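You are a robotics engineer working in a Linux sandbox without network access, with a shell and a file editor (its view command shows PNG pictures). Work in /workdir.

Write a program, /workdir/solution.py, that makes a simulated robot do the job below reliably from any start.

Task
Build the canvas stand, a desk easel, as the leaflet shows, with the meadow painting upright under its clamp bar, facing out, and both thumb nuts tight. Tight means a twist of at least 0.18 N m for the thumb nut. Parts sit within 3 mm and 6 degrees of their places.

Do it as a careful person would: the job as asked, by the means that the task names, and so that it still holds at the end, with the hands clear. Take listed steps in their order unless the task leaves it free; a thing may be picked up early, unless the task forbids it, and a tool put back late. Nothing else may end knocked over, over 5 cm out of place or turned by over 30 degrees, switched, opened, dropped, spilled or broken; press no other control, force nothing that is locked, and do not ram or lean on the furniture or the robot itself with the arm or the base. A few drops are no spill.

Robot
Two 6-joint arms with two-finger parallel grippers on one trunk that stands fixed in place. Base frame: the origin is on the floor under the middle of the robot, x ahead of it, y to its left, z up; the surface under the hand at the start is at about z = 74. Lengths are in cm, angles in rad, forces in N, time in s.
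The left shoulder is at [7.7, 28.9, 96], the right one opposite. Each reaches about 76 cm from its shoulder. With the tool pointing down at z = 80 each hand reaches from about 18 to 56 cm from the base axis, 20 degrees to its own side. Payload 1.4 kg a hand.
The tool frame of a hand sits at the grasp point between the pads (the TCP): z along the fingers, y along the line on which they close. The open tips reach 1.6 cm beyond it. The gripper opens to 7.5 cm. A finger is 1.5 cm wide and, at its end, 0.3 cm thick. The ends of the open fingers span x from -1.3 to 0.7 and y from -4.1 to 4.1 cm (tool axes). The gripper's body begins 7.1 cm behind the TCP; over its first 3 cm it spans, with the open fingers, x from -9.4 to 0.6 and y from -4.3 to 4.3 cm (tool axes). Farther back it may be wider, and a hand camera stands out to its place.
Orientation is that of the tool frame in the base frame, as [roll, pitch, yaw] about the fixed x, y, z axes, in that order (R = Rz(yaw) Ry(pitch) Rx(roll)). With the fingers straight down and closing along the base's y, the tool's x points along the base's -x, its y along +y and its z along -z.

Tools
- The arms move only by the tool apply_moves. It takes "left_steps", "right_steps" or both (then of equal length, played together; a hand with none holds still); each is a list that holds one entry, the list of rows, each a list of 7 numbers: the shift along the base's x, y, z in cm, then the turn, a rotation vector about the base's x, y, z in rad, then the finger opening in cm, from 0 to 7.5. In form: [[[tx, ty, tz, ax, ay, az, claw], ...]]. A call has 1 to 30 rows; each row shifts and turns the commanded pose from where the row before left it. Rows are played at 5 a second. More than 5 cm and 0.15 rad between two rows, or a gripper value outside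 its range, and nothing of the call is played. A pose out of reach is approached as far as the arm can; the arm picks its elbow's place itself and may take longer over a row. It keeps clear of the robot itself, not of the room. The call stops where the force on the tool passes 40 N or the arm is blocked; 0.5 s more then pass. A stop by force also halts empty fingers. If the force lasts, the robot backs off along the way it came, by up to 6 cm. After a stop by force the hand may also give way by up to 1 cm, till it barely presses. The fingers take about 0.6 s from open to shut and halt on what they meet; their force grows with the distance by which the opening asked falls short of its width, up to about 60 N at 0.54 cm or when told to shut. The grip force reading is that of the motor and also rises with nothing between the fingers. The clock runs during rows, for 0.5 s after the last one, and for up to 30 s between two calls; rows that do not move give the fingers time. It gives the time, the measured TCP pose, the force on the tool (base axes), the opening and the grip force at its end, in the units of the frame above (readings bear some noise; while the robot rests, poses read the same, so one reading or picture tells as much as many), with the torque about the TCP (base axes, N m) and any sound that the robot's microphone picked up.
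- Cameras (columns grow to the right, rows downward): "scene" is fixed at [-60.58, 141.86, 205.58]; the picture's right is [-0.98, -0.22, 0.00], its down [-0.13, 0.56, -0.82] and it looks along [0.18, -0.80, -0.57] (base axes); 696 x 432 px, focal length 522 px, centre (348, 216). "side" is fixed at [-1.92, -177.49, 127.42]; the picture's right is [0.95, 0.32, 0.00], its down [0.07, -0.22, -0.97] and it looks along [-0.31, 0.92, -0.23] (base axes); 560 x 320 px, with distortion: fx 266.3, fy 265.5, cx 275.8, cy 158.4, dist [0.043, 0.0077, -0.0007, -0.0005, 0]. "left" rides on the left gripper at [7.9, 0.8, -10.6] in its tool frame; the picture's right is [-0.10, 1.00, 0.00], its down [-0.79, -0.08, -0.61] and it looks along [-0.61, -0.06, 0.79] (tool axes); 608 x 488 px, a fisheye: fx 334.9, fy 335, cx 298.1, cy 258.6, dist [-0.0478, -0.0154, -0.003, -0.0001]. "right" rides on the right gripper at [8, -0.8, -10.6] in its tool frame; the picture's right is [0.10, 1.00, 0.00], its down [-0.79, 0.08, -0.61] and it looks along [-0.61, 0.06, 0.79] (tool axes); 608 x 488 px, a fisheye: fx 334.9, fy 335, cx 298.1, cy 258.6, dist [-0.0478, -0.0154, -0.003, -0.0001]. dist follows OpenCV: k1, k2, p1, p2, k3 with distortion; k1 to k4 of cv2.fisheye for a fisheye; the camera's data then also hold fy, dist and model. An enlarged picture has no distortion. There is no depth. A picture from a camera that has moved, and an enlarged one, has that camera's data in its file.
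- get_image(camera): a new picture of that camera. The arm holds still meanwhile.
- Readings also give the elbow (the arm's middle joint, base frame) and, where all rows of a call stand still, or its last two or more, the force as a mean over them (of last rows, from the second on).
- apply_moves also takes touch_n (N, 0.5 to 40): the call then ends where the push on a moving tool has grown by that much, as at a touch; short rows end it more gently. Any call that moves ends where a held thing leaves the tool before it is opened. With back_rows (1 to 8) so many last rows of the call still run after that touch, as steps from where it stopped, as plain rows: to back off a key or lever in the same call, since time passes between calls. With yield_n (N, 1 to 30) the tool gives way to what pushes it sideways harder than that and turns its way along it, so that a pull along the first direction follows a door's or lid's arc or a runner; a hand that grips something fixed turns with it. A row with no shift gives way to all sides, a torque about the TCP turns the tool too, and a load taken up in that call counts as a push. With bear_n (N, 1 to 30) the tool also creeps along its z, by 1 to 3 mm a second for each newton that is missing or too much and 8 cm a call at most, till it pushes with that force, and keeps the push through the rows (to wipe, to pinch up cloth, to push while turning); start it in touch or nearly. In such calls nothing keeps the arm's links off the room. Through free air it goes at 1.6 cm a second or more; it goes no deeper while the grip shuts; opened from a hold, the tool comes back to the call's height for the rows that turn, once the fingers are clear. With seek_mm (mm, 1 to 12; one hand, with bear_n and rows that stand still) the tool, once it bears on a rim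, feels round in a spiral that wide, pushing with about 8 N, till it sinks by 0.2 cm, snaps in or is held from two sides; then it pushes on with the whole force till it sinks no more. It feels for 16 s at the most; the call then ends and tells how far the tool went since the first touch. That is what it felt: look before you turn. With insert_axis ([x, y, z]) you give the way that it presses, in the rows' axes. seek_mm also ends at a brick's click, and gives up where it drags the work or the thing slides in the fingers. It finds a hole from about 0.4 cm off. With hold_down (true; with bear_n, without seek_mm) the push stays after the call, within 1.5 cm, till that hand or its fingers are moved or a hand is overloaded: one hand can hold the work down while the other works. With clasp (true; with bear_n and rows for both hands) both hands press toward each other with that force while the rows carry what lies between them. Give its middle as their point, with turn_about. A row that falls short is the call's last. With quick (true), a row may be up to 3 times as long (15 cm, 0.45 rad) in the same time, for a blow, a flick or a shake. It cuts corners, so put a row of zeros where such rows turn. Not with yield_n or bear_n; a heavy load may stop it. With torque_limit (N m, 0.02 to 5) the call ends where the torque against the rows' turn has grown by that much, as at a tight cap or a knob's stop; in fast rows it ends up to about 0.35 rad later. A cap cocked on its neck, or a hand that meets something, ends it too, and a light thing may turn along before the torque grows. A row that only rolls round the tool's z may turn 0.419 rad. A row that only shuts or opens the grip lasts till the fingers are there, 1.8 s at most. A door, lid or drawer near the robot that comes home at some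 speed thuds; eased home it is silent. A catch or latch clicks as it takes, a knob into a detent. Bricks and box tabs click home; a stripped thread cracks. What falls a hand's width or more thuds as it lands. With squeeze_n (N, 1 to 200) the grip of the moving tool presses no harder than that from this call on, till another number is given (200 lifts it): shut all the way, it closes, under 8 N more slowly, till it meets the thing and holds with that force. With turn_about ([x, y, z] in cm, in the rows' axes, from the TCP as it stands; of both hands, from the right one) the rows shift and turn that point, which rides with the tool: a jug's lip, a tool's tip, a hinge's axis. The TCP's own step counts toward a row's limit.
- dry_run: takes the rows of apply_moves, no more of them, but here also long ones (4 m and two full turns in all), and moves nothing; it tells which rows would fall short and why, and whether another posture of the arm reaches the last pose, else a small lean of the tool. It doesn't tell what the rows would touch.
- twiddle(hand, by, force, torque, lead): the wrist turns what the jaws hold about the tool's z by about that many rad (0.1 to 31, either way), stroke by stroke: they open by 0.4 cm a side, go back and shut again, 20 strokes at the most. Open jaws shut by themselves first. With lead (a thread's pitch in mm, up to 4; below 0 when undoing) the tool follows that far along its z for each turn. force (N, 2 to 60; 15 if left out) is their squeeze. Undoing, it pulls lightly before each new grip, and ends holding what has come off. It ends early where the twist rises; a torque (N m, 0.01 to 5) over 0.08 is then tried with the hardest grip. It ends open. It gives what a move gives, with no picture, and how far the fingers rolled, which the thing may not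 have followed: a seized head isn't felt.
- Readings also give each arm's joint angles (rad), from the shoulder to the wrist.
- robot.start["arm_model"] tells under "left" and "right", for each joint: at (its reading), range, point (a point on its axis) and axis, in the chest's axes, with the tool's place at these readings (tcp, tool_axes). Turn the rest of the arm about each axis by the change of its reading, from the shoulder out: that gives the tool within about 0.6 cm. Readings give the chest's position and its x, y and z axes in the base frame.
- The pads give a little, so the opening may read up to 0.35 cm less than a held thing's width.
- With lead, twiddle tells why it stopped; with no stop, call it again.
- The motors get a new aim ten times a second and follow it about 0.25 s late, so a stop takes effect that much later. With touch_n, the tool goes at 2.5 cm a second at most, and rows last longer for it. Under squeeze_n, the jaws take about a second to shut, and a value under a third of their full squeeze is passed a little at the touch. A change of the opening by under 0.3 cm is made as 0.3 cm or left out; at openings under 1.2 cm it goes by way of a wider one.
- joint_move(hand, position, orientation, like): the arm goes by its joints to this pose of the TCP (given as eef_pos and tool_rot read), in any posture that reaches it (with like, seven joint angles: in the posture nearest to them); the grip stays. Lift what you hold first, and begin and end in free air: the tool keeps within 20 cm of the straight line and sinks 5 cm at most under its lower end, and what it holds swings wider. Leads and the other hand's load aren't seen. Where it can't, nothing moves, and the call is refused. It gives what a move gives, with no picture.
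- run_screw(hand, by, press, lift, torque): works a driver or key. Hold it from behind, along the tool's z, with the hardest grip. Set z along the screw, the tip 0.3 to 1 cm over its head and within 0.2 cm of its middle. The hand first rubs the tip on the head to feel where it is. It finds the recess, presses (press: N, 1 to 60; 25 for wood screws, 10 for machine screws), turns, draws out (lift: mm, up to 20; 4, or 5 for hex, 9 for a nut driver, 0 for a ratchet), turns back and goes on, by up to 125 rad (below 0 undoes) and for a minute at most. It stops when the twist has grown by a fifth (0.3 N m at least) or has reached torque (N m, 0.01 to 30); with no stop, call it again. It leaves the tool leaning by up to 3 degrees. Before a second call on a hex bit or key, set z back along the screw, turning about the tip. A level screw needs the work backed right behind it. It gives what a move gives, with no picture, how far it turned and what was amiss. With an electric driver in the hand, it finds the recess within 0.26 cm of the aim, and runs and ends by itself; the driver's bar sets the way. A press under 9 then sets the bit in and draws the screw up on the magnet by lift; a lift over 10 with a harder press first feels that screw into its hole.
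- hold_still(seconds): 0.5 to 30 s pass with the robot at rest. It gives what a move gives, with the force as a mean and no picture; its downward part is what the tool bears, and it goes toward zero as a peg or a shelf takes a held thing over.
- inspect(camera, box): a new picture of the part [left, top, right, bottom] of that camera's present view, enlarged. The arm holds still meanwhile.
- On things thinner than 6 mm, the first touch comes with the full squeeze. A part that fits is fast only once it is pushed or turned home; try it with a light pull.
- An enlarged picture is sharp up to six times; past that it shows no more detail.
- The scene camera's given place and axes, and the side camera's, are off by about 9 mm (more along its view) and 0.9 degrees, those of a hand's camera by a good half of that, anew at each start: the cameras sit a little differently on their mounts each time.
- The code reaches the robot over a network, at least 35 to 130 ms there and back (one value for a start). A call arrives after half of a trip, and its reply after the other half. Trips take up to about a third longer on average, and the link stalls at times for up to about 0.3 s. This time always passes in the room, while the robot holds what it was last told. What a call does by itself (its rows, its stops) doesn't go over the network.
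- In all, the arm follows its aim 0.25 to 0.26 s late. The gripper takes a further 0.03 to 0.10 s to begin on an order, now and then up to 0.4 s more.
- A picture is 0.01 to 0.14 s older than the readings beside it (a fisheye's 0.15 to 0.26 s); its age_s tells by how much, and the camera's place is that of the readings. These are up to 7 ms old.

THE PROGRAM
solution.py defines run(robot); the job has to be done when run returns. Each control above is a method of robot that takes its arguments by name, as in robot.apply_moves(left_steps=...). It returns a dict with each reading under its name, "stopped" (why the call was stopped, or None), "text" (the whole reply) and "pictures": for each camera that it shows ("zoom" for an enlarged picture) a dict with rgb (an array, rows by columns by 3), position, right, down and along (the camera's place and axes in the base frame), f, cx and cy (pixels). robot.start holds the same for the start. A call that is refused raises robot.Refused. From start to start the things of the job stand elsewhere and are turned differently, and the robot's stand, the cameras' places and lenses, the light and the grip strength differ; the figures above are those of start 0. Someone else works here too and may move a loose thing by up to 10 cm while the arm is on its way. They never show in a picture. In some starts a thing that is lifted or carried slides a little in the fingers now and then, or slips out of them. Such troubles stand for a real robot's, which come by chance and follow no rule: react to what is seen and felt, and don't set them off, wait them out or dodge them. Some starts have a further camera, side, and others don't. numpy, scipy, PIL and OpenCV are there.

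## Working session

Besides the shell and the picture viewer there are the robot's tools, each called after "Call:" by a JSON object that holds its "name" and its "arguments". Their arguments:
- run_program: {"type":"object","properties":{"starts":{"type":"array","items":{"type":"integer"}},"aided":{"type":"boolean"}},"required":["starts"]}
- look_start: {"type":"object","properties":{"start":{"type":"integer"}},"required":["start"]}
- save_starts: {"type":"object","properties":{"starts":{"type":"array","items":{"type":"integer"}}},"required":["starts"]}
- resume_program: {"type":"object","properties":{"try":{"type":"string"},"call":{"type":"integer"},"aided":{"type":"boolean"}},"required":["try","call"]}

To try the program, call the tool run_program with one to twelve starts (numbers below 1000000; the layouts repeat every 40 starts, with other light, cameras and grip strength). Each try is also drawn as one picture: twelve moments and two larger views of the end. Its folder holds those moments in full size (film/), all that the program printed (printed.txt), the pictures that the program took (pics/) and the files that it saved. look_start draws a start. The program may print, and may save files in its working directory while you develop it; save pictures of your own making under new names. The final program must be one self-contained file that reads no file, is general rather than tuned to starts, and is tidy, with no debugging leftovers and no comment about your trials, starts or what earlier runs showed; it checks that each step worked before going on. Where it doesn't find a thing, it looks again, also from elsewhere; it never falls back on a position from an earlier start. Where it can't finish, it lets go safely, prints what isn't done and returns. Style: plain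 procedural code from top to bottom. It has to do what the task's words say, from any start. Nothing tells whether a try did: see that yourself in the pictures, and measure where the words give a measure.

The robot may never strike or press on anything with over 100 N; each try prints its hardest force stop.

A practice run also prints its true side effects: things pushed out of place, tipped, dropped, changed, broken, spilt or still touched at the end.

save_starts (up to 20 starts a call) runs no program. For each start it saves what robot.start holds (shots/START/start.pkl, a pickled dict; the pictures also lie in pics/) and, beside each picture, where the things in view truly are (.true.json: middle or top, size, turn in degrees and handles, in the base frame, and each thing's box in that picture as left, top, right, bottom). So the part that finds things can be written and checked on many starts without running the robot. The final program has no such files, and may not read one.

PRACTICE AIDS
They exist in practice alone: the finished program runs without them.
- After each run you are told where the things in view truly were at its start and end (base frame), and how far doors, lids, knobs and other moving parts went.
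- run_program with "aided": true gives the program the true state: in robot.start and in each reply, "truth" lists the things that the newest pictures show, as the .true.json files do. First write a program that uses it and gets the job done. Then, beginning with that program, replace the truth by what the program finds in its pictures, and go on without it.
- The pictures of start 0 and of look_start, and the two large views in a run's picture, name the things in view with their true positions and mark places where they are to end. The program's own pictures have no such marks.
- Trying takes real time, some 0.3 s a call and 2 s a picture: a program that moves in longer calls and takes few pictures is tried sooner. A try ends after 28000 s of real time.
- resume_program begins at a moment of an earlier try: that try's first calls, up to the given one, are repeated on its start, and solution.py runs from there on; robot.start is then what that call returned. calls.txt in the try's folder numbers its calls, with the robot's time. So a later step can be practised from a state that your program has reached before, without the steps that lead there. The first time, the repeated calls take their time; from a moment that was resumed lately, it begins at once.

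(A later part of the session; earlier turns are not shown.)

```bash
cd /workdir && cat src/6_planning.py src/6b_grips.py src/7_motion.py
```

```text
# ------------------------------------------------------------------------------------ reach and room

TRUNK = shape([box(at(2, 0, 90), (20, 72, 4), None), box(at(0, 0, 100), (9, 9, 120), None),
               box(at(6, 30, 96), (11, 11, 12), None), box(at(6, -30, 96), (11, 11, 12), None),
               box(at(65, 76, 88), (60, 16, 28), None), box(at(65, -76, 88), (60, 16, 28), None)])
BALL_SLACK = np.r_[0.3 * (HAND_BALLS[:, 4] == 0), [0.8] * len(ARM_BALLS)]
FLOOR_CREDIT = np.r_[0.15 * (HAND_BALLS[:, 2] > 0), [0] * len(ARM_BALLS)]  # fingertips may go nearer to the table
OUTER_BALLS = np.r_[np.arange(len(HAND_BALLS)), np.arange(4, len(ARM_BALLS)) + len(HAND_BALLS)]
HORIZON = 4.0
HOME = {hand: np.array([0.55 * SIDE[hand], -0.55, 1.95, 1.25, 0, 0]) for hand in HANDS}


def reach(hand, T):
    """True joint angles for tool poses, and the room (about in rad) that is left to the arm's limits."""
    offsets, _, flange = S.x[ARM_SLOT[hand]].reshape(6, 6)[:3]
    joints, stretch = arm_joints(true_root(hand), T @ inv(nudge(flange)))
    read = joints - offsets
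    return joints, np.minimum(np.minimum(read - JOINT_LOW, JOINT_HIGH - read).min(-1), stretch / 5)


def layout(*without):
    """Shapes and world poses of the things that lie or stand about."""
    return [(form_of(name), where(name)) for name, thing in S.things.items()
            if name not in without and thing.parent not in (*HANDS, *without)]


def stand_before(name, site):
    """Shapes and world poses of the stand at a site, as it is when this part's turn comes."""
    earlier = list(SEATS)[:list(SEATS).index(name)] if name in SEATS else []
    return [(form_of("base"), site)] + [(form_of(part), site @ SEATS[part][0]) for part in earlier]


def gap_to(form, T, points, radii=0.0):
    """How far balls stay from a thing, up to the horizon."""
    radii, gaps = np.broadcast_to(radii, points.shape[:-1]), np.full(points.shape[:-1], HORIZON)
    near = length(points - placed(T, form.middle[None])) < form.reach + HORIZON + radii
    gaps[near] = np.minimum(depth_to(T @ form.poses, form.half, form.corner, points[near]).min(0) - radii[near], HORIZON)
    return gaps.min(-1)


def arm_gap(hand, joints, opening, world):
    """How far an arm stays from the table, the trunk and the things."""
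    centres, radii = ball_centres(hand, joints, opening)[..., OUTER_BALLS, :], (BALL_RADII + BALL_SLACK)[OUTER_BALLS]
    gaps = [(centres[..., 2] - TABLE_Z - radii + FLOOR_CREDIT[OUTER_BALLS]).min(-1), gap_to(TRUNK, EYE, centres, radii)]
    return np.minimum.reduce(gaps + [gap_to(form, T, centres, radii) for form, T in world])


def thing_gap(name, poses, world):
    """How far a thing in each of these poses stays from the trunk and the other things."""
    form = form_of(name)
    skin = placed(poses, form.skin[::2])
    gaps = gap_to(TRUNK, EYE, skin)
    for other, T in world:
        near = length(placed(poses, form.middle[None]) - placed(T, other.middle[None]))[..., 0] \
            < form.reach + other.reach + HORIZON
        if near.any():
            theirs = placed(inv(poses[near]) @ T, other.skin[::3])
            gaps[near] = np.minimum.reduce([gaps[near], gap_to(other, T, skin[near]), gap_to(form, EYE, theirs)])
    return gaps


def bulk(hand, joints, load=True):
    """An arm and what it holds as balls: centres and radii."""
    centres = [ball_centres(hand, joints, S.arm[hand].opening)]
    for name in children(hand) if load else ():
        centres.append(placed(arm_frames(true_root(hand), joints)[-1] @ S.things[name].pose, form_of(name).skin[::6]))
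    centres = np.concatenate(centres, -2)
    return centres, np.r_[BALL_RADII, np.zeros(centres.shape[-2] - len(BALL_RADII))]


def balls_gap(mine, my_radii, theirs, their_radii):
    squares = dot(mine, mine)[..., None] + dot(theirs, theirs)[..., None, :] - 2 * mine @ np.swapaxes(theirs, -1, -2)
    return ((np.sqrt(np.maximum(squares, 0)) - their_radii).min(-1) - my_radii).min(-1)


def mutual_gap(hand, joints, others):
    """How far an arm stays from the other arm in any of the given postures."""
    mine = bulk(hand, joints)
    return np.minimum.reduce([balls_gap(*mine, *bulk(OTHER[hand], other)) for other in np.atleast_2d(others)])


def travel_gap(hand, joints, world):
    """The least gap of an arm with its load in these postures."""
    gaps = np.minimum(arm_gap(hand, joints, S.arm[hand].opening, world),
                      mutual_gap(hand, joints, true_joints(OTHER[hand])) - 2)
    for name in children(hand):
        poses = arm_frames(true_root(hand), joints)[-1] @ S.things[name].pose
        skin = placed(poses, form_of(name).skin[::3])
        links = ball_centres(hand, joints, 0)[..., len(HAND_BALLS):len(HAND_BALLS) + 9, :]
        gaps = np.minimum.reduce([gaps, thing_gap(name, poses, world), skin[..., 2].min(-1) - TABLE_Z,
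                                  length(skin[..., None, :] - links[..., None, :, :]).min((-1, -2)) - 4.5])
    return gaps


def route(hand, goal, margin=2.5):
    """Joint waypoints from where the arm is to the goal, clear of everything; None if none is found."""
    world, start = layout(), true_joints(hand)
    ends = travel_gap(hand, np.array([start, goal]), world)

    def free(a, b):
        way = np.linspace(a, b, int(np.abs(b - a).max() / 0.025) + 2)
        need = np.minimum.reduce([margin + 0 * way[:, 0], ends[0] - 0.3 + 6 * np.abs(way - start).max(1),
                                  ends[1] - 0.3 + 6 * np.abs(way - goal).max(1)])
        return all((travel_gap(hand, way[part], world) >= need[part]).all()
                   for part in (slice(2, None, 5), slice(None)) if len(way[part]))

    def effort(a, b):
        return length((a - b) * (1.5, 1.5, 1.2, 0.7, 0.7, 0.5))

    if free(start, goal):
        return np.array([goal])
    count = 500
    vias = start + S.random.uniform(0, 1, (count, 1)) * (goal - start) + S.random.uniform(0, 1, (count, 1)) * (
        S.random.normal(size=(count, 6)) * 0.6 - (0, 0.7, 0, 0, 0, 0))
    vias = np.clip(vias, JOINT_LOW + 0.2 + (0, 0.4, 0.5, 0, 0, 0), JOINT_HIGH - 0.2)
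    vias = vias[travel_gap(hand, vias, world) > margin + 0.5]
    onward, backward = [], []
    for via in vias[np.argsort(effort(start, vias) + effort(vias, goal))][:150:2]:
        reached, reaches = free(start, via), free(via, goal)
        if reached and reaches:
            return np.array([via, goal])
        onward += [via] * reached
        backward += [via] * reaches
    pairs = sorted(((a, b) for a in onward for b in backward), key=lambda pair: effort(*pair))
    for a, b in pairs[:40]:
        if free(a, b):
            return np.array([a, b, goal])
    return None


# ------------------------------------------------------------------------------------ grips

HAND_GAP = 2.5
PLAY = 1.8  # the fingers open this much wider than the thing
SQUEEZE = {"nut": 30, "cup": 15, "painting": 30}
ALL_ROUND = np.arange(24) * PI / 12
FROM_ABOVE = PI + np.arange(8) * PI / 18


def grips_across(axis, width, anchors, angles=ALL_ROUND, aside=PAD[0]):
    """Tool poses that close along one axis of a thing, with the pads' tips at the anchors."""
    k, angle, spin = grid(range(len(anchors[0])), angles, (0, PI))
    across = (turn(2, -PI / 2), EYE, turn(0, PI / 2))[axis]
    poses = at(*np.array(anchors)[:, k]) @ across @ turn(1, angle) @ turn(2, spin) @ at(-aside, 0, -PAD[2])
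    return poses, np.full(len(poses), float(width))


def with_raised(form, poses, width):
    """Adds the same grips raised as far as the table demands, for each way the thing can lie."""
    T = np.array(form.lies)[:, None] @ poses
    height = placed(T, gripper_points(width + PLAY))[..., 2] - (BALL_RADII + BALL_SLACK - FLOOR_CREDIT)[:len(HAND_BALLS)]
    lift = TABLE_Z + 0.45 - height.min(-1)
    keep = (np.abs(T[..., 2, 1]) < 0.1) & (lift > 0.05) & (lift < 1.3)
    raised = inv(np.array(form.lies))[:, None] @ at(z=lift) @ T
    return np.concatenate([poses, raised[keep]]), np.r_[width, np.broadcast_to(width, keep.shape)[keep]]


def grip_set(kind, weight, *groups):
    """All grips of a thing that give the pads enough hold, each with a cost for its weakness."""
    form, squeeze = SHAPES[kind], SQUEEZE.get(kind, 55)
    poses, width = with_raised(form, *(np.concatenate(parts) for parts in zip(*groups)))
    x, z = grid(np.arange(-1.1, 0.6, 0.2), np.arange(-1.1, 1.6, 0.2))
    pad = np.stack([x, 0 * x, z], -1)
    touch = np.ones((len(poses), len(pad)), bool)
    for side in (-1, 1):
        points = placed(poses @ at(y=side * (width / 2 - 0.15)), pad)
        touch &= depth_to(form.poses, form.half, form.corner, points).min(-2) < 0
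    count = touch.sum(1) + 1e-9
    centre = touch @ pad / count[:, None]
    radius = (touch * length(pad - centre[:, None])).sum(1) / count + 1e-3
    lever = length((placed(inv(poses), form.middle[None])[:, 0] - centre) * (1, 0, 1))
    cost = 10 / count + weight * lever / (radius * squeeze)
    palm = gap_to(form, EYE, placed(poses, gripper_points(np.minimum(width + PLAY, 7.5))), HAND_BALLS[:, 3])
    keep = (count > 15) & (cost < 1.8) & (palm > 0.6)
    return SimpleNamespace(pose=poses[keep], width=width[keep], cost=cost[keep], least=0.35)


def bar_grips(kind, weight, places):
    form = SHAPES[kind]
    (_, wide, thick), (_, y, z) = 2 * form.half[0], form.poses[0][:3, 3]
    return grip_set(kind, weight, grips_across(1, wide, grid(places, [y], [z])), grips_across(2, thick, grid(places, [y], [z])))


def all_grips():
    socket_tops = placed(RISE, np.array([[-6, 0, -2.2], [6, 0, -2.2]])).T
    return {
        "base": grip_set("base", 4, grips_across(0, 3.6, socket_tops)),
        "upright": grip_set("upright", 0.25, grips_across(0, 2.0, grid([0], [0], (6, 8, 10.5))),
                            grips_across(0, 1.4, grid([0], [0], (14, 19))), grips_across(1, 1.2, grid([0], [0], (8, 15)))),
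        "ledge": bar_grips("ledge", 1.0, (-8.8, -7.8, -4, 0, 4, 7.8, 8.8)),
        "back rail": bar_grips("back rail", 0.45, (0, 3.5, 5.5, 6.7)),
        "clamp bar": bar_grips("clamp bar", 0.8, (-6.7, -4, 0, 4, 6.7)),
        "head rail": bar_grips("head rail", 0.3, (0, 3.5, 6.7)),
        "nut": grip_set("nut", 0.3, grips_across(1, 2.6, grid([0], [0], [1.1]), FROM_ABOVE, 0),
                        grips_across(1, 2.6, grid([0], [0], [0.9]), ALL_ROUND[:10:3], 0), grips_across(2, 1.4, grid([0], [0], [0.7]))),
        "cup": grip_set("cup", 0.3, grips_across(1, 3.7, grid([0], [0], (2.1, 3)), ALL_ROUND[:13]),
                        grips_across(2, 4.2, grid([0], [0], [2.1]))),
        "painting": grip_set("painting", 0.8, grips_across(1, 1.6, grid((-7, -3, 0, 3, 7), [0], (10.9, 11.7))),
                             grips_across(1, 1.6, grid((-7.5, 7.5), [0], (5.5, 8.5)))),
    }


GRIPS = all_grips()


def few(grips, extra, count):
    """A varied handful of the cheapest grips, with an extra cost added."""
    cost = grips.cost + extra
    k = np.argsort(cost + S.random.uniform(0, 0.6, len(cost)))[:min(count, np.isfinite(cost).sum())]
    return SimpleNamespace(pose=grips.pose[k], width=grips.width[k], cost=cost[k], least=grips.least, number=k)


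def present_grip(name):
    """The grip that a hand has on a thing; it is judged less strictly than one that is only planned."""
    return SimpleNamespace(pose=inv(S.things[name].pose)[None], width=np.array([S.arm[S.things[name].parent].opening]),
                           cost=np.zeros(1), least=0.02, number=[0])


def backed(T, distance, upward=0.8):
    """Tool poses drawn back and up from a grip, in the plane of the fingers."""
    y, z = T[..., :3, 1], T[..., :3, 2]
    return at(*np.moveaxis(distance * unit(upward * (Z - y * y[..., 2:]) - z), -1, 0)) @ T


def path_cost(hand, poses, opening, world, least):
    """Cost of taking the tool through each column of poses; infinite where it cannot go.
    Without a world only the arm's reach is judged."""
    joints, room = reach(hand, poses)
    room = np.where(np.abs(np.diff(joints, axis=0)).max((0, -1)) < 1.2, room.min(0), 0)
    cost = np.where(room > least / 6, 0.08 / np.maximum(room, 0.05), np.inf)
    for station in joints if world is not None else ():
        left = np.isfinite(cost)
        gap = arm_gap(hand, station[left], np.broadcast_to(np.minimum(opening, 7.5), cost.shape)[left], world)
        cost[left] += np.where(gap > least, 0.3 / len(joints) / np.maximum(gap, 0.3), np.inf)
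    return cost


def table_cost(hand, name, T, world, grips):
    """Cost of picking up or putting down a thing at T, for each twin turn and grip."""
    poses = T[..., None, None, :, :] @ form_of(name).twins[:, None] @ grips.pose
    cost = path_cost(hand, np.stack([poses, backed(poses, 5), at(z=4.5) @ poses]), grips.width + PLAY, world, grips.least)
    return cost + np.where(np.abs(poses[..., 2, 1]) < 0.15, 0, np.inf)


TIPS = np.arange(8) * 0.14


def tipping(T, grip, angle, share):
    """Tool poses that tip the painting, standing at T, toward the robot by an angle while the fingers close.
    The hand keeps its own tilt; the painting turns about the near edge of its rest until the two agree."""
    facing = np.sign(T[0, 1])
    hinge, pads = at(0, -3 * facing, -REST_FLOOR), at(*np.moveaxis(placed(grip, PAD[None])[..., 0, :], -1, 0))
    return (T @ hinge @ turn(0, facing * angle * share) @ inv(hinge)
            @ pads @ turn(0, facing * angle * (1 - share)) @ inv(pads) @ grip)


def tipping_cost(hand, T, world, grips):
    """Cost of taking the painting out of its rest, for each angle of tipping and grip."""
    first, last = (tipping(T, grips.pose, TIPS[:, None], share) for share in (0, 1))
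    poses = np.stack([first, backed(first, 5), last, last @ inv(grips.pose) @ at(z=4.5) @ grips.pose])
    cost = path_cost(hand, poses, grips.width + PLAY + 3 * TIPS[:, None], world, grips.least)
    from_above = (grips.pose[:, 2, 2] < -0.8) & (grips.pose[:, 2, 3] > 11)
    return cost + np.where(from_above | (TIPS[:, None] == 0), 2.5 * TIPS[:, None], np.inf)


def seat_path(name):
    """Poses, relative to its seat, that a part passes on its way there; the first is the seat itself."""
    entry = SEATS[name][1]
    if KINDS[name] == "nut":
        return at(z=[0, 0, 0.5, 1, entry + 1]) @ turn(2, np.array([0, -0.9, 0, 0.9, 0]))
    return at(y=-2.5 * (name == "painting") * np.array([0, 0, 1]), z=[0, entry / 2, entry + 3])


def seat_cost(hand, name, base, world, grips):
    """Cost of mounting a part on the base, for each twin turn and grip."""
    path = (base @ SEATS[name][0] @ seat_path(name))[:, None, None] @ form_of(name).twins[:, None] @ grips.pose
    screwed = KINDS[name] == "nut"
    cost = path_cost(hand, np.concatenate([backed(path[:1], 2 if screwed else 5), path]), grips.width + 1.0, world, grips.least)
    return cost + np.where(screwed & (grips.pose[:, 2, 2] > -0.99), np.inf, 0)


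def plan_handover(name, giver, offered, asked):
    """Where in the air the other hand can take a thing over.  Returns the cost, the giver's grip number,
    the thing's pose, and the twin turn and grip number of the taker."""
    form, taker, count, world = form_of(name), OTHER[giver], 2500, layout(name)
    if not len(offered.cost) or not len(asked.cost):
        return (np.inf,)
    poses = at(*S.random.uniform((26, -28, 88), (54, 28, 118), (count, 3)).T)
    poses[:, :3, :3] = Rotation.from_quat(S.random.normal(size=(count, 4))).as_matrix()
    poses = poses @ at(*-form.middle)
    twin, k = grid(range(min(len(form.twins), 2)), range(len(asked.cost)))
    sides = []
    for hand, grips, width, cost in ((giver, offered.pose, offered.width, offered.cost),
                                     (taker, form.twins[twin] @ asked.pose[k], asked.width[k], asked.cost[k])):
        way = np.stack([grips, grips @ at(z=-5)])
        balls = placed(way, gripper_points(width + PLAY))
        sides.append((way, width + PLAY, cost + path_cost(hand, poses[:, None] @ way[:, None], 0, None, 0.8), balls))
    (my_way, my_opening, my_cost, mine), (their_way, their_opening, their_cost, theirs) = sides
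    gap = np.minimum.reduce([balls_gap(mine[a, :, None], HAND_BALLS[:, 3], theirs[b], HAND_BALLS[:, 3]) for a, b in ((0, 0), (0, 1), (1, 0))])
    total = my_cost[:, :, None] + their_cost[:, None] + np.where(gap > HAND_GAP, 1 / np.maximum(gap, 1), np.inf)
    best = total.reshape(count, -1).min(1)
    for p in np.argsort(best)[:min(80, np.isfinite(best).sum())]:
        a, b = np.unravel_index(total[p].argmin(), total[p].shape)
        my_joints, their_joints = reach(giver, poses[p] @ my_way[:, a])[0], reach(taker, poses[p] @ their_way[:, b])[0]
        if min(arm_gap(giver, my_joints, my_opening[a], world).min(), arm_gap(taker, their_joints, their_opening[b], world).min(),
               thing_gap(name, poses[p][None], world)[0], placed(poses[p], form.skin)[:, 2].min() - TABLE_Z - 3) > 2.6 \
                and balls_gap(ball_centres(giver, my_joints[:, None], my_opening[a]), BALL_RADII,
                              ball_centres(taker, their_joints, their_opening[b]), BALL_RADII).min() > HAND_GAP:
            return best[p], offered.number[a], poses[p], twin[b], asked.number[k[b]]
    return (np.inf,)


# ------------------------------------------------------------------------------------ moving and looking

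def note(reply):
    S.reply = reply
    for hand in HANDS:
        if hand + "_joint angles" in reply:
            note_joints(hand, read_joints(reply, hand))
            S.arm[hand].opening = reply[hand + "_grip_width"]
    return reply


def check_hold(hand):
    for name in children(hand):
        if S.arm[hand].opening < 0.5:
            forget(name)
            raise Trouble(f"the {name} left the fingers")


def play(hand, steps, **options):
    """Play rows of shift and turn.  Returns why they were cut short, or None."""
    rows = [[float(v) for v in (*step, S.arm[hand].claw)] for step in steps]
    for first in range(0, len(rows), 30):
        stopped = note(S.robot.apply_moves(**{hand + "_steps": [rows[first:first + 30]]}, **options))["stopped"]
        check_hold(hand)
        if stopped:
            return stopped
    return None


def follow(hand, path, pace=1.0, **options):
    """Move through true joint waypoints, counted from where the arm is; pace 1 is 3 cm a row."""
    arm, path = S.arm[hand], np.vstack([true_joints(hand), path])
    way = np.vstack([np.linspace(a, b, int(np.abs(b - a).max() / 0.01) + 2) for a, b in zip(path, path[1:])])
    way += arm.joints - path[0]
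    poses = arm_frames(arm.root, way)[-1]
    far, angle = apart(poses[:-1], poses[1:])
    effort = np.r_[0, np.cumsum(np.maximum.reduce([far / 3, angle / 0.1, np.abs(np.diff(way, axis=0)).max(1) / 0.12]))]
    count = int(effort[-1] / pace) + 1
    speeds = np.r_[0.4, 0.7, np.ones(count - 1), 0.6, 0.3] if count > 3 else np.ones(count)
    marks = np.r_[0, np.cumsum(speeds)] / speeds.sum() * effort[-1]
    poses = arm_frames(arm.root, np.stack([np.interp(marks, effort, angles) for angles in way.T], 1))[-1]
    steps = np.hstack([np.diff(poses[:, :3, 3], axis=0), step_of(poses[1:] @ inv(poses[:-1]))[:, :3]])
    return play(hand, np.vstack([steps, np.zeros((1, 6))]), **options)


def straight(hand, goal, pace=0.5, **options):
    """One straight move of the tool toward a true pose."""
    start = where(hand)
    far, angle = apart(start, goal)
    joints, room = reach(hand, between(start, goal, np.linspace(0, 1, int(max(far, 20 * angle)) + 2)))
    if room.min() < min(room[0], 0) - 0.06:
        raise Trouble(f"the {hand} hand cannot reach there")
    return follow(hand, joints[1:] - joints[0] + true_joints(hand), pace, **options)


def glide(hand, goal, pace=0.5, within=0.15, tries=3, tip=ZERO):
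    """Move straight to a pose and trim what the soft joints leave over; tip is the point that counts."""
    for _ in range(tries):
        stopped = straight(hand, goal, pace)
        far, angle = apart(where(hand) @ at(*tip), goal @ at(*tip))
        if stopped:
            raise Trouble(f"the {hand} hand was stopped: {stopped}")
        if far < within and angle < 0.003 + within / 12:
            break
    return far


def travel(hand, goal, pace=1.0):
    """Go to true joint angles by a free way; the other arm makes room if it has to."""
    other = OTHER[hand]
    for attempt in range(4):
        blocked = mutual_gap(hand, np.linspace(true_joints(hand), goal, 12), true_joints(other)).min() < 5
        if (blocked or attempt) and not children(other) and np.abs(true_joints(other) - HOME[other]).max() > 0.2:
            way = route(other, HOME[other])
            if way is not None:
                follow(other, way, 1.3)
        way = route(hand, goal, 2.5 if attempt < 2 else 1.2)
        if way is not None:
            stopped = follow(hand, way, pace if children(hand) else 1.3)
            for name in children(hand):
                loosen(name, slack(name) / 4)
            if np.abs(true_joints(hand) - goal).max() < 0.12:
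                return
            if stopped:
                raise Trouble(f"the {hand} hand was stopped: {stopped}")
    raise Trouble(f"no free way was found for the {hand} hand")


def set_claw(hand, opening, squeeze=200):
    S.arm[hand].claw = float(np.clip(opening, 0, 7.5))
    play(hand, np.zeros((1, 6)), squeeze_n=squeeze)


def snap(hand, focus=None, radius=None):
    """A picture from a hand's camera; with a focus, an enlarged one of the ball round that point."""
    if focus is None:
        note(S.robot.hold_still(seconds=0.5))
        return prepare(hand, S.robot.get_image(camera=hand)["pictures"][hand])
    lens, seen = S.robot.start["pictures"][hand], placed(inv(camera_chain(hand, S.x)[0]), focus[None])[0]
    half = int(np.clip(lens["f"] * radius / length(seen), 50, 200))
    u, v = np.clip(project(lens, seen), half, np.array(lens["rgb"].shape[1::-1]) - half - 1).astype(int).tolist()
    return prepare(hand, S.robot.inspect(camera=hand, box=[u - half, v - half, u + half, v + half])["pictures"]["zoom"])


def chart_table(pic):
    """Add what a picture shows of the table top to its map."""
    seen = placed(inv(camera_chain(pic.hand, S.x)[0]), S.floor)
    spots = cell(pic, project(pic.lens, seen))
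    shown = (pic.cover[spots] > 100) & (seen[:, 2] > 0) & ~claimed(pic, S.things)[spots]
    S.grey_votes += shown * (pic.odds[0][spots] - 0.6)


def table_margin(points):
    """How far points lie inside the table's outline."""
    top = cv2.morphologyEx((S.grey_votes > 0.1).reshape(MAP_CELLS).astype(np.uint8), cv2.MORPH_OPEN, np.ones((5, 5)))
    _, labels, stats, _ = cv2.connectedComponentsWithStats(top)
    inside = S.floor[labels.ravel() == 1 + stats[1:, cv2.CC_STAT_AREA].argmax(), :2]
    corners = cv2.convexHull(inside.astype(np.float32))[:, 0]
    inward = unit(np.roll(corners, -1, 0) - corners)[:, ::-1] * (-1, 1)
    return (points[..., :2] @ inward.T - dot(corners, inward)).min(-1)


MAP_CELLS = (85, 151)
```

```bash
cd /workdir && cat src/8_steps.py src/8b_mount.py src/9_main.py
```

```text
# ------------------------------------------------------------------------------------ finding things

def gaze(hand, eye, target, roll):
    """Tool poses that put the hand's camera at the eye with the target in the free part of its picture."""
    outward = unit((eye - S.arm[hand].root[:3, 3]) * (1, 1, 0))
    return aimed(eye, target - eye, -Z - outward) @ turn(2, roll) @ turn(1, 0.28) @ at(*-S.arm[hand].mount[:3, 3])


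def look(hand, focus=None, radius=None):
    """Take a picture and update the belief.  A thing that is missing from its place is searched for."""
    pic = snap(hand, focus, radius)
    pic.shares = absorb(pic)
    for name, share in pic.shares.items():
        thing = S.things[name]
        if share > GOOD + 0.1:
            thing.trust = min(thing.trust + 1, 2)
        elif share < 0.3 and thing.parent == "table" and focus is None and shown_share(pic, name) > 0.5:
            thing.trust -= 1 + (share < 0.12)
            if thing.trust < 0 and not children(name):
                forget(name)
    if focus is None:
        search(pic, [name for name in KINDS if name not in S.things or S.things[name].trust <= 0])
        chart_table(pic)
    return pic


def search(pic, names):
    for name in names:
        if name != "rest":
            discover(pic, name, name in S.handled)
        elif "painting" in S.things and "painting" not in S.handled:
            settle(pic, name, where("painting") @ at(z=-REST_FLOOR))


def viewpoints(hand, points, distances, heights, busy):
    """Postures, best first, from which a hand's camera sees the points while the other arm is in the busy postures."""
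    count, focus = 2500, points.mean(0)
    bearing, height, far, roll = S.random.uniform(*zip((-PI, PI), heights, distances, (-1.5, 1.5)), (count, 4)).T
    eyes = focus + far[:, None] * np.stack([np.cos(bearing) * np.cos(height), np.sin(bearing) * np.cos(height), np.sin(height)], -1)
    joints, room = reach(hand, gaze(hand, eyes, focus, roll))
    keep = np.nonzero(room > 0.12)[0][:400]
    keep = keep[arm_gap(hand, joints[keep], S.arm[hand].opening, layout()) > 2.6]
    keep = keep[mutual_gap(hand, joints[keep], busy) > 4.5]
    balls, solids, scores = ball_centres(OTHER[hand], busy[0], S.arm[OTHER[hand]].opening), scenery(S.x), []
    for eye in eyes[keep]:
        sight = unit(points - eye)
        ahead = np.minimum((balls - eye) @ sight.T, length(points - eye))
        covered = (length(eye + ahead[..., None] * sight - balls[:, None]) < BALL_RADII[:, None] + 0.2).any(0)
        scores.append(np.mean(~covered & ~hidden(solids, eye, points - 1.5 * sight)))
    return joints[keep], eyes[keep], np.array(scores) + 0.1 * np.minimum(room[keep], 0.3)


def go_to_best(hand, postures, scores):
    """Move to the best posture that has a free way; tells whether there was one."""
    for k in np.argsort(-scores)[:4]:
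        way = route(hand, postures[k])
        if way is not None:
            follow(hand, way, 1.3)
            return True
    return False


def view(place):
    """Look at a place on the table from above, with a hand that is free."""
    for hand in sorted(HANDS, key=lambda hand: -SIDE[hand] * place[1] + S.random.normal(0, 12)):
        if not children(hand):
            set_claw(hand, 7.5)
            points = np.append(place[:2], TABLE_Z + 1.5) + S.random.uniform(-4, 4, (12, 3)) * (1, 1, 0)
            postures, eyes, scores = viewpoints(hand, points, (25, 48), (0.6, 1.5), true_joints(OTHER[hand])[None])
            if go_to_best(hand, postures, scores + S.random.uniform(0, 0.3, len(scores))):
                return look(hand)
    return None


def find(name):
    """See to it that a thing's place is known, looking from more and more places."""
    for attempt in range(24):
        if name in S.things and S.things[name].trust > 0:
            return
        if name in S.things:
            view(middle_of(name))
        elif name in S.last_seen and attempt < 5:
            view(S.last_seen[name] + S.random.normal(0, 2 * attempt, 3))
        else:
            view(np.array([(68, 36, 54)[attempt % 3], (-30, 0, 30, -45, -12, 15, 45)[attempt % 7], TABLE_Z]))
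    raise Trouble(f"the {name} was not found")


def survey():
    """Look over the table from several sides with each hand, to find the things and to learn the arms' errors."""
    for hand in HANDS:
        pic = prepare(hand, S.robot.start["pictures"][hand])
        commit(*fit(pic, [hand], S.x, (28, 20, 14, 9, 6, 4, 3, 2))[:2])
        travel(hand, reach(hand, at(z=6) @ where(hand))[0])
    views = (((20, 14, 113), (50, 5), 0), ((22, 30, 116), (68, 20), 0), ((26, 44, 110), (44, 36), 0.1),
             ((36, 26, 116), (45, 5), 1.0), ((28, 0, 108), (48, -12), -0.6), ((34, 8, 114), (52, 16), -1.3),
             ((20, 22, 100), (58, 0), 0.4))
    for hand in HANDS:
        travel(OTHER[hand], HOME[OTHER[hand]])
        for eye, target, roll in views:
            mirror = np.array([1, SIDE[hand], 1])
            joints = reach(hand, gaze(hand, eye * mirror, (*target, TABLE_Z) * mirror, roll * SIDE[hand]))[0]
            travel(hand, np.clip(joints, JOINT_LOW + 0.12, JOINT_HIGH - 0.12))
            look(hand)


# ------------------------------------------------------------------------------------ handling things

def holder(name):
    """The hand that holds a thing, or None."""
    return S.things[name].parent if name in S.things and S.things[name].parent in HANDS else None


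def tool_for(name, T):
    """The tool pose that brings a held thing to T."""
    return T @ inv(S.things[name].pose)


def close_on(hand, name, twin, k, tip=0.0):
    """Bring the open fingers round a thing by sight and close them, with its grip number k."""
    grips, resting = GRIPS[KINDS[name]], not holder(name)
    grip, width = grips.pose[k], grips.width[k]
    retwin(name, form_of(name).twins[twin])
    planned = tipping(where(name), grip, tip, 0)
    away = backed(planned, 5, 0.8 * resting)
    set_claw(hand, width + PLAY + 3 * tip)
    travel(hand, reach(hand, away)[0])
    for distance in (0.8, 0):
        share = look(hand).shares.get(name, 1)
        goal = tipping(where(name), grip, tip, 0) if name in S.things else EYE
        if (share < 0.35 and distance and resting) or apart(goal, planned)[0] > 1.5 or apart(goal, planned)[1] > 0.2:
            if name in S.things:
                S.things[name].trust = min(S.things[name].trust, int(share > GOOD))
            glide(hand, away, tries=1)
            raise Trouble(f"the {name} is not where it was")
        glide(hand, backed(goal, distance, 0.8 * resting), tip=PAD)
    S.handled.add(name)
    T = where(name)
    for share in (0.2, 0.4, 0.6, 0.8, 1) if tip else ():
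        S.arm[hand].claw = width + 0.9 + 3.2 * tip * (1 - share)
        straight(hand, tipping(T, grip, tip, share), 0.15)
    set_claw(hand, 0, SQUEEZE.get(KINDS[name], 200))
    if not -0.5 < S.arm[hand].opening - width < 0.3:
        set_claw(hand, width + PLAY + 3 * tip)
        loosen(name, slack(name))
        glide(hand, away, tries=1)
        look(hand)
        raise Trouble(f"the fingers did not close on the {name}")
    offset = step_of(inv(where(hand)) @ where(name) @ grip) * (0, 1, 0, 1, 0, 1) * (tip == 0)
    put(name, hand, where(hand) @ nudge(offset) @ inv(grip), np.zeros((6, 6)))
    loosen(name, slack(name) / 4 + shifted(spread(0.025, 0.05), grip))


def take(hand, name, way, k):
    """Pick a thing up; way is the number of its twin turn or, for the painting, of the angle of tipping."""
    if name == "painting":
        close_on(hand, name, 0, k, TIPS[way])
        glide(hand, tool_for(name, where(name) @ at(z=4.5)), 0.2, tries=1)
    else:
        close_on(hand, name, way, k)
        glide(hand, at(z=4.5) @ where(hand), tries=1)
    look(hand)


def hand_over(name, T, twin, k):
    """Hold a thing out at T and take it with the other hand."""
    giver = holder(name)
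    travel(giver, reach(giver, tool_for(name, T))[0])
    look(giver)
    close_on(OTHER[giver], name, twin, k)
    set_claw(giver, S.arm[giver].opening + PLAY)
    glide(giver, where(giver) @ at(z=-5), tries=1)
    look(OTHER[giver])


def let_go(name, parent, covariance, distance=5):
    """Open the fingers, leave the thing to its new parent and draw the hand back."""
    hand = holder(name)
    put(name, parent, where(name), covariance)
    set_claw(hand, S.arm[hand].opening + 1.5)
    glide(hand, backed(where(hand), distance), tries=1)
    look(hand)


def put_down(name, spot):
    """Set a held thing on the table."""
    hand = holder(name)
    spot = spot @ form_of(name).twins[table_cost(hand, name, spot, layout(), present_grip(name)).argmin()]
    travel(hand, reach(hand, tool_for(name, at(z=4.5) @ spot))[0])
    for height in (0.8, 0):
        look(hand)
        if height and thing_gap(name, spot[None], layout())[0] < 0.5:
            raise Trouble(f"the place for the {name} is taken")
        glide(hand, tool_for(name, at(z=height) @ spot), 0.3, tries=1 + (height > 0))
    lie = at(*(middle_of(name) - placed(spot, form_of(name).middle[None])[0])[:2]) @ spot
    put(name, hand, lie, np.zeros((6, 6)))
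    let_go(name, "table", table_spread(lie, 0.05, 0.4))


def free_spots(name, world):
    """Random poses in which a thing could lie on the table, clear of everything else."""
    form, count = form_of(name), 6000
    x, y, yaw = S.random.uniform((22, -58, -PI), (66, 58, PI), (count, 3)).T
    if name == "base":
        x[::4], y[::4] = S.random.normal(S.site[:2, 3], 2.5, (count // 4, 2)).T
    lies = np.array(form.lies)[np.maximum(S.random.integers(-2 * len(form.lies), len(form.lies), count), 0)]
    spots = at(x, y) @ turn(2, yaw) @ lies
    spots = spots[table_margin(placed(spots, form.skin[::9])).min(-1) > (-2 if name == "base" else 0.5)]
    for other in world:
        spots = spots[gap_to(*other, placed(spots, form.skin[::9])) > 1.5]
    return spots[thing_gap(name, spots, world) > 1.5][:1500 // max(3, len(form.twins))]


def cheapest(name, spots, world, options):
    """For each spot the least cost at which one of the hands' grips can be used there, and that hand and grip."""
    totals, choices = [np.full((len(spots), 1), np.inf)], [(None, 0)]
    for hand, grips in options.items():
        if len(grips.cost) and len(spots):
            totals.append(table_cost(hand, name, spots, world, grips).min(1) + grips.cost)
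            choices += [(hand, k) for k in grips.number]
    totals = np.hstack(totals)
    return totals.min(1), [choices[k] for k in totals.argmin(1)]


def plan_move(name, offered, wanted):
    """Where on the table to put a thing, held with an offered grip, so that a wanted or at least a better grip
    can be taken.  Returns the cost, the hand, its grip number and the spot."""
    world, form, grips = layout(name), form_of(name), GRIPS[KINDS[name]]
    later = world + (stand_before(name, S.site) if name != "base" else [])
    spots = free_spots(name, later)
    upright = np.array([table_cost(hand, name, at(36, 30 * SIDE[hand]) @ form.lies[0], [], grips).min(0) for hand in HANDS]).min(0)
    asked = {hand: few(grips, wanted[hand] + np.where(np.isfinite(upright), 0, np.inf), 16) for hand in HANDS}
    handy = 8 + 6 * (1 - (spots @ inv(form.lies[0]))[:, 2, 2]) + 0.1 * length(spots[:, :2, 3] - (36, 0))
    for now, then, keep in ((None, None, 60), (world, later, 1)):
        first, choices = cheapest(name, spots, now, offered)
        total = first + np.minimum(cheapest(name, spots, then, asked)[0], handy) + 0.1 * (HORIZON - thing_gap(name, spots, later))
        order = np.argsort(total)[:min(keep, np.isfinite(total).sum())]
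        if not len(order):
            return (np.inf,)
        spots, handy, choice = spots[order], handy[order], choices[order[0]]
    return total.min(), *choice, spots[0]


def pick_costs(name, world):
    """For each hand the cost of picking the thing up where it is, for each way and grip."""
    grips, T = GRIPS[KINDS[name]], where(name)
    luck = S.random.uniform(0, 0.03 + 0.15 * S.setbacks, len(grips.cost))
    return {hand: luck + (tipping_cost(hand, T, world, grips) if name == "painting" else table_cost(hand, name, T, world, grips))
            for hand in HANDS}


def can_pass(name):
    return KINDS[name] not in ("base", "nut", "cup")


def by_either_hand(name, wanted):
    """Costs of grips that are wanted or from which the thing can be passed on to a wanted one."""
    return {hand: np.minimum(wanted[hand], wanted[OTHER[hand]].min() + (2 if can_pass(name) else np.inf)) for hand in HANDS}


def next_move(name, offered, wanted):
    """The best way on for a thing that is not held with a wanted grip: (cost, hand, grip number, action, arguments)."""
    grips, plans, eased = GRIPS[KINDS[name]], [(np.inf,)], by_either_hand(name, wanted)
    for costs in (wanted, eased) if can_pass(name) else ():
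        for hand in offered if min(plan[0] for plan in plans) > 3.5 else ():
            cost, *plan = plan_handover(name, hand, offered[hand], few(grips, costs[OTHER[hand]], 14))
            plans += [(cost, hand, plan[0], hand_over, plan[1:])] if plan else []
    if name != "painting" and min(plan[0] for plan in plans) > 3.5:
        cost, *plan = plan_move(name, offered, eased)
        plans += [(cost + 0.5, *plan[:2], put_down, plan[2:])] if plan else []
    return min(plans, key=lambda plan: plan[0])


def fetch(name, use):
    """Get a thing into a hand with a grip that suits its use, passing or moving it about if need be.
    use(hand, grips) gives the cost of each grip."""
    grips = GRIPS[KINDS[name]]
    for _ in range(10):
        hand = holder(name)
        if hand and use(hand, present_grip(name)).min() < np.inf:
            return
        if not hand:
            find(name)
        wanted = {hand: use(hand, grips).min(0) for hand in HANDS}
        if hand:
            cost, *plan = next_move(name, {hand: present_grip(name)}, wanted)
            if not plan:
                break
            plan[2](name, *plan[3])
            continue
        picks = pick_costs(name, layout(name))
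        best = min(((picks[hand].min(0) + grips.cost + wanted[hand])[k], hand, k) for hand in HANDS for k in range(len(grips.cost)))
        if best[0] > 2.5:
            cost, *plan = next_move(name, {hand: few(grips, picks[hand].min(0), 14) for hand in HANDS}, wanted)
            best = (cost, *plan[:2]) if cost + 0.7 < best[0] else best
        if best[0] < np.inf:
            take(best[1], name, picks[best[1]][:, best[2]].argmin(), best[2])
        else:
            drag(name)
    raise Trouble(f"no suitable grip was found for the {name}")


def drag(name):
    raise Trouble(f"the {name} is out of reach")


# ------------------------------------------------------------------------------------ the building site

FIXED = ("leaflet", "painting", "rest")


def mounting_costs(name, site, world):
    return {hand: seat_cost(hand, name, site, world, GRIPS[KINDS[name]]).min(0) for hand in HANDS}


def loose_parts():
    return [name for name in SEATS if name != "painting" and name in S.things and S.things[name].parent == "table"]


def in_the_way(name, sites):
    return thing_gap("base", sites, [(form_of(name), where(name))]) < 1.6


def choose_site():
    """A pose for the base where the arms can reach every seat, the studs above all."""
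    x, y, swing, side = grid(np.arange(38, 51, 1.5), np.arange(10, 29, 2), (-0.12, 0, 0.12, 0.25, 0.4), (1, -1))
    sites = at(x, side * y, TABLE_Z) @ turn(2, PI / 2 - side * swing)
    fixed = [(form_of(name), where(name)) for name in FIXED if name in S.things]
    gap, margin = thing_gap("base", sites, fixed), table_margin(placed(sites, form_of("base").skin[::3])).min(-1)
    rough = 0.25 * (HORIZON - gap) + 0.4 * np.maximum(1 - margin, 0) + np.where((gap > 0.8) & (margin > -4), 0, np.inf)
    rough += 0.5 * sum(in_the_way(name, sites) for name in loose_parts())
    axial = few(GRIPS["nut"], np.where(GRIPS["nut"].pose[:, 2, 2] < -0.99, 0, np.inf), 1)
    for k in np.nonzero(np.isfinite(rough))[0]:
        rough[k] += sum(seat_cost(HANDS[int(side[k] < 0)], nut, sites[k], None, axial).min() for nut in ("nut 1", "nut 2"))
    best = (np.inf, None)
    for k in [k for s in (1, -1) for k in np.argsort(np.where(side == s, rough, np.inf))[:10:2] if np.isfinite(rough[k])]:
        cost = rough[k]
        for name in SEATS:
            world = fixed[:1 if name == "painting" else 3] + stand_before(name, sites[k])
            wanted = mounting_costs(name, sites[k], world)
            cost += min((wanted[hand] + GRIPS[KINDS[name]].cost).min() for hand in HANDS)
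            if name == "painting":
                cost += min(8, *(picks.min() for picks in pick_costs(name, world).values()))
        best = min(best, (cost, k), key=lambda option: option[0])
    if best[1] is None:
        raise Trouble("there is no room to build the stand within reach")
    return sites[best[1]]


def shut_in(name):
    """Whether a part can be picked up now but no longer once the stand is at its site."""
    now, later = (min(picks.min() for picks in pick_costs(name, world).values())
                  for world in (layout(name), layout(name, "base") + stand_before(name, S.site)))
    return now < np.inf and later == np.inf


def clear_site():
    """Move aside what lies on the site or would be shut in behind the stand."""
    for _ in range(14):
        names = [name for name in loose_parts() if in_the_way(name, S.site[None])[0] or shut_in(name)]
        if not names:
            return
        for name in names:
            picks = pick_costs(name, layout(name))
            wanted = by_either_hand(name, mounting_costs(name, S.site, stand_before(name, S.site)))
            cost, *plan = plan_move(name, {hand: few(GRIPS[KINDS[name]], picks[hand].min(0), 20) for hand in HANDS}, wanted)
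            if plan:
                hand, k, spot = plan
                take(hand, name, picks[hand][:, k].argmin(), k)
                put_down(name, spot)
                break
        else:
            break
    if any(in_the_way(name, S.site[None])[0] for name in loose_parts()):
        raise Trouble("the place for the base could not be cleared")


def place_base():
    """Set the base at a site where the stand can be built."""
    for name in ("base", "painting"):
        find(name)
    if S.site is None:
        S.site = choose_site()
    clear_site()
    fetch("base", lambda hand, grips: table_cost(hand, "base", S.site, layout("base"), grips))
    put_down("base", S.site)


# ------------------------------------------------------------------------------------ putting it together

UPRIGHTS = ("upright 1", "upright 2")
BARS = ("ledge", "back rail", "clamp bar", "head rail")


def seat_now(name, lift=0.0):
    """Where a part has to be at some height over its seat, going by the stand as it really is."""
    base, seat = where("base"), SEATS[name][0] @ at(z=lift)
    height = (inv(RISE) @ seat)[2, 3] + SOCKET_DEPTH
    if name in BARS:
        left, right = (where(upright) @ at(z=height) for upright in UPRIGHTS)
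        T = aimed((left + right)[:3, 3] / 2, (left + right)[:3, 2], (right - left)[:3, 3])
        return T @ at(z=(inv(T) @ base @ seat)[2, 3])
    if KINDS[name] == "nut":
        return where(name.replace("nut", "upright")) @ at(z=height)
    return base @ seat


def joints_of(name):
    """The points of a part, in its own axes, that have to meet the stand."""
    return np.array([[-6.0, 0, 0], [6, 0, 0]]) if name in BARS + ("painting",) else np.zeros((1, 3))


def misfit(name):
    """How far each joint of a part is off its way to the seat (x, y) and above it (z), and the part's tilt."""
    height = (inv(seat_now(name)) @ where(name))[2, 3]
    off = inv(seat_now(name, height)) @ where(name)
    return placed(off, joints_of(name)) - joints_of(name) + height * Z, np.arccos(min(off[2, 2], 1))


def post_watcher(name, lifts):
    """Put the free hand's camera where it sees the joints from another side than the working hand's."""
    hand = holder(name)
    watcher, poses = OTHER[hand], np.array([seat_now(name, lift) for lift in lifts])
    points = placed(poses[0], (joints_of(name)[:, None] + [[0, 0, -0.8], [0, 0, -0.1], [0, 0, 0.5]]).reshape(-1, 3))
    busy = reach(hand, tool_for(name, poses))[0]
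    set_claw(watcher, 7.5)
    postures, eyes, scores = viewpoints(watcher, points, (17, 34), (-0.1, 0.8), np.vstack([busy, true_joints(hand)]))
    sights = eyes - points.mean(0)
    own = (tool_for(name, poses[0]) @ S.arm[hand].mount)[:3, 3] - points.mean(0)
    across = length(np.cross(unit(sights), unit(own))) * length(np.cross(unit(sights), poses[0][:3, 2]))
    return go_to_best(watcher, postures, scores * (0.4 + across) / np.sqrt(length(sights)))


def watch(name, watched):
    """Look at a held part and the stand, with the watcher too if it is posted."""
    hand = holder(name)
    loosen(name, slack(name) / 100)
    look(hand)
    if watched:
        look(OTHER[hand])
        for point in placed(where(name), joints_of(name)):
            look(OTHER[hand], point, 4.5)


def steer(name, lift, aside=(0, 0), pace=0.3, tries=3):
    """Move a held part to a height over its seat."""
    T, hand = seat_now(name, lift) @ at(*aside), holder(name)
    if len(form_of(name).twins) > 2:
        T = aimed(T[:3, 3], T[:3, 2], where(name)[:3, 0])
    return glide(hand, tool_for(name, T), pace, 0.04, tries, S.things[name].pose[:3, 3])


def present(name):
    """Fetch a part and hold it above its seat."""
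    def use(hand, grips):
        return seat_cost(hand, name, where("base"), layout(name), grips)

    fetch(name, use)
    hand = holder(name)
    retwin(name, inv(form_of(name).twins[use(hand, present_grip(name)).argmin()]))
    travel(hand, reach(hand, tool_for(name, where("base") @ SEATS[name][0] @ seat_path(name)[-1]))[0])
    look(hand)
    return hand


def begin(robot):
    start = robot.start
    S.robot, S.random, S.things, S.arm, S.last_seen = robot, np.random.default_rng(0), {}, {}, {}
    S.x, S.P = np.zeros(STATE), np.diag(np.r_[ARM_SPREAD, ARM_SPREAD, np.zeros(STATE - 72)] ** 2)
    S.floor = np.stack(grid(np.arange(MAP_CELLS[0]) + 10.0, np.arange(MAP_CELLS[1]) - 75.0, [TABLE_Z]), -1)
    S.handled, S.site, S.setbacks = set(), None, 0
    S.grey_votes = np.zeros(len(S.floor))
    for hand in HANDS:
        lens, joints = start["pictures"][hand], read_joints(start, hand)
        root = at(*start["chest position"]) @ at(6, 30 * SIDE[hand])
        mount = inv(arm_frames(root, joints)[-1]) @ aimed(lens["position"], lens["along"], lens["right"])
        S.arm[hand] = SimpleNamespace(root=root, mount=mount, joints=joints, grey=None, claw=7.5)
    note(start)


def run(robot):
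    begin(robot)
    survey()
    place_base()
```

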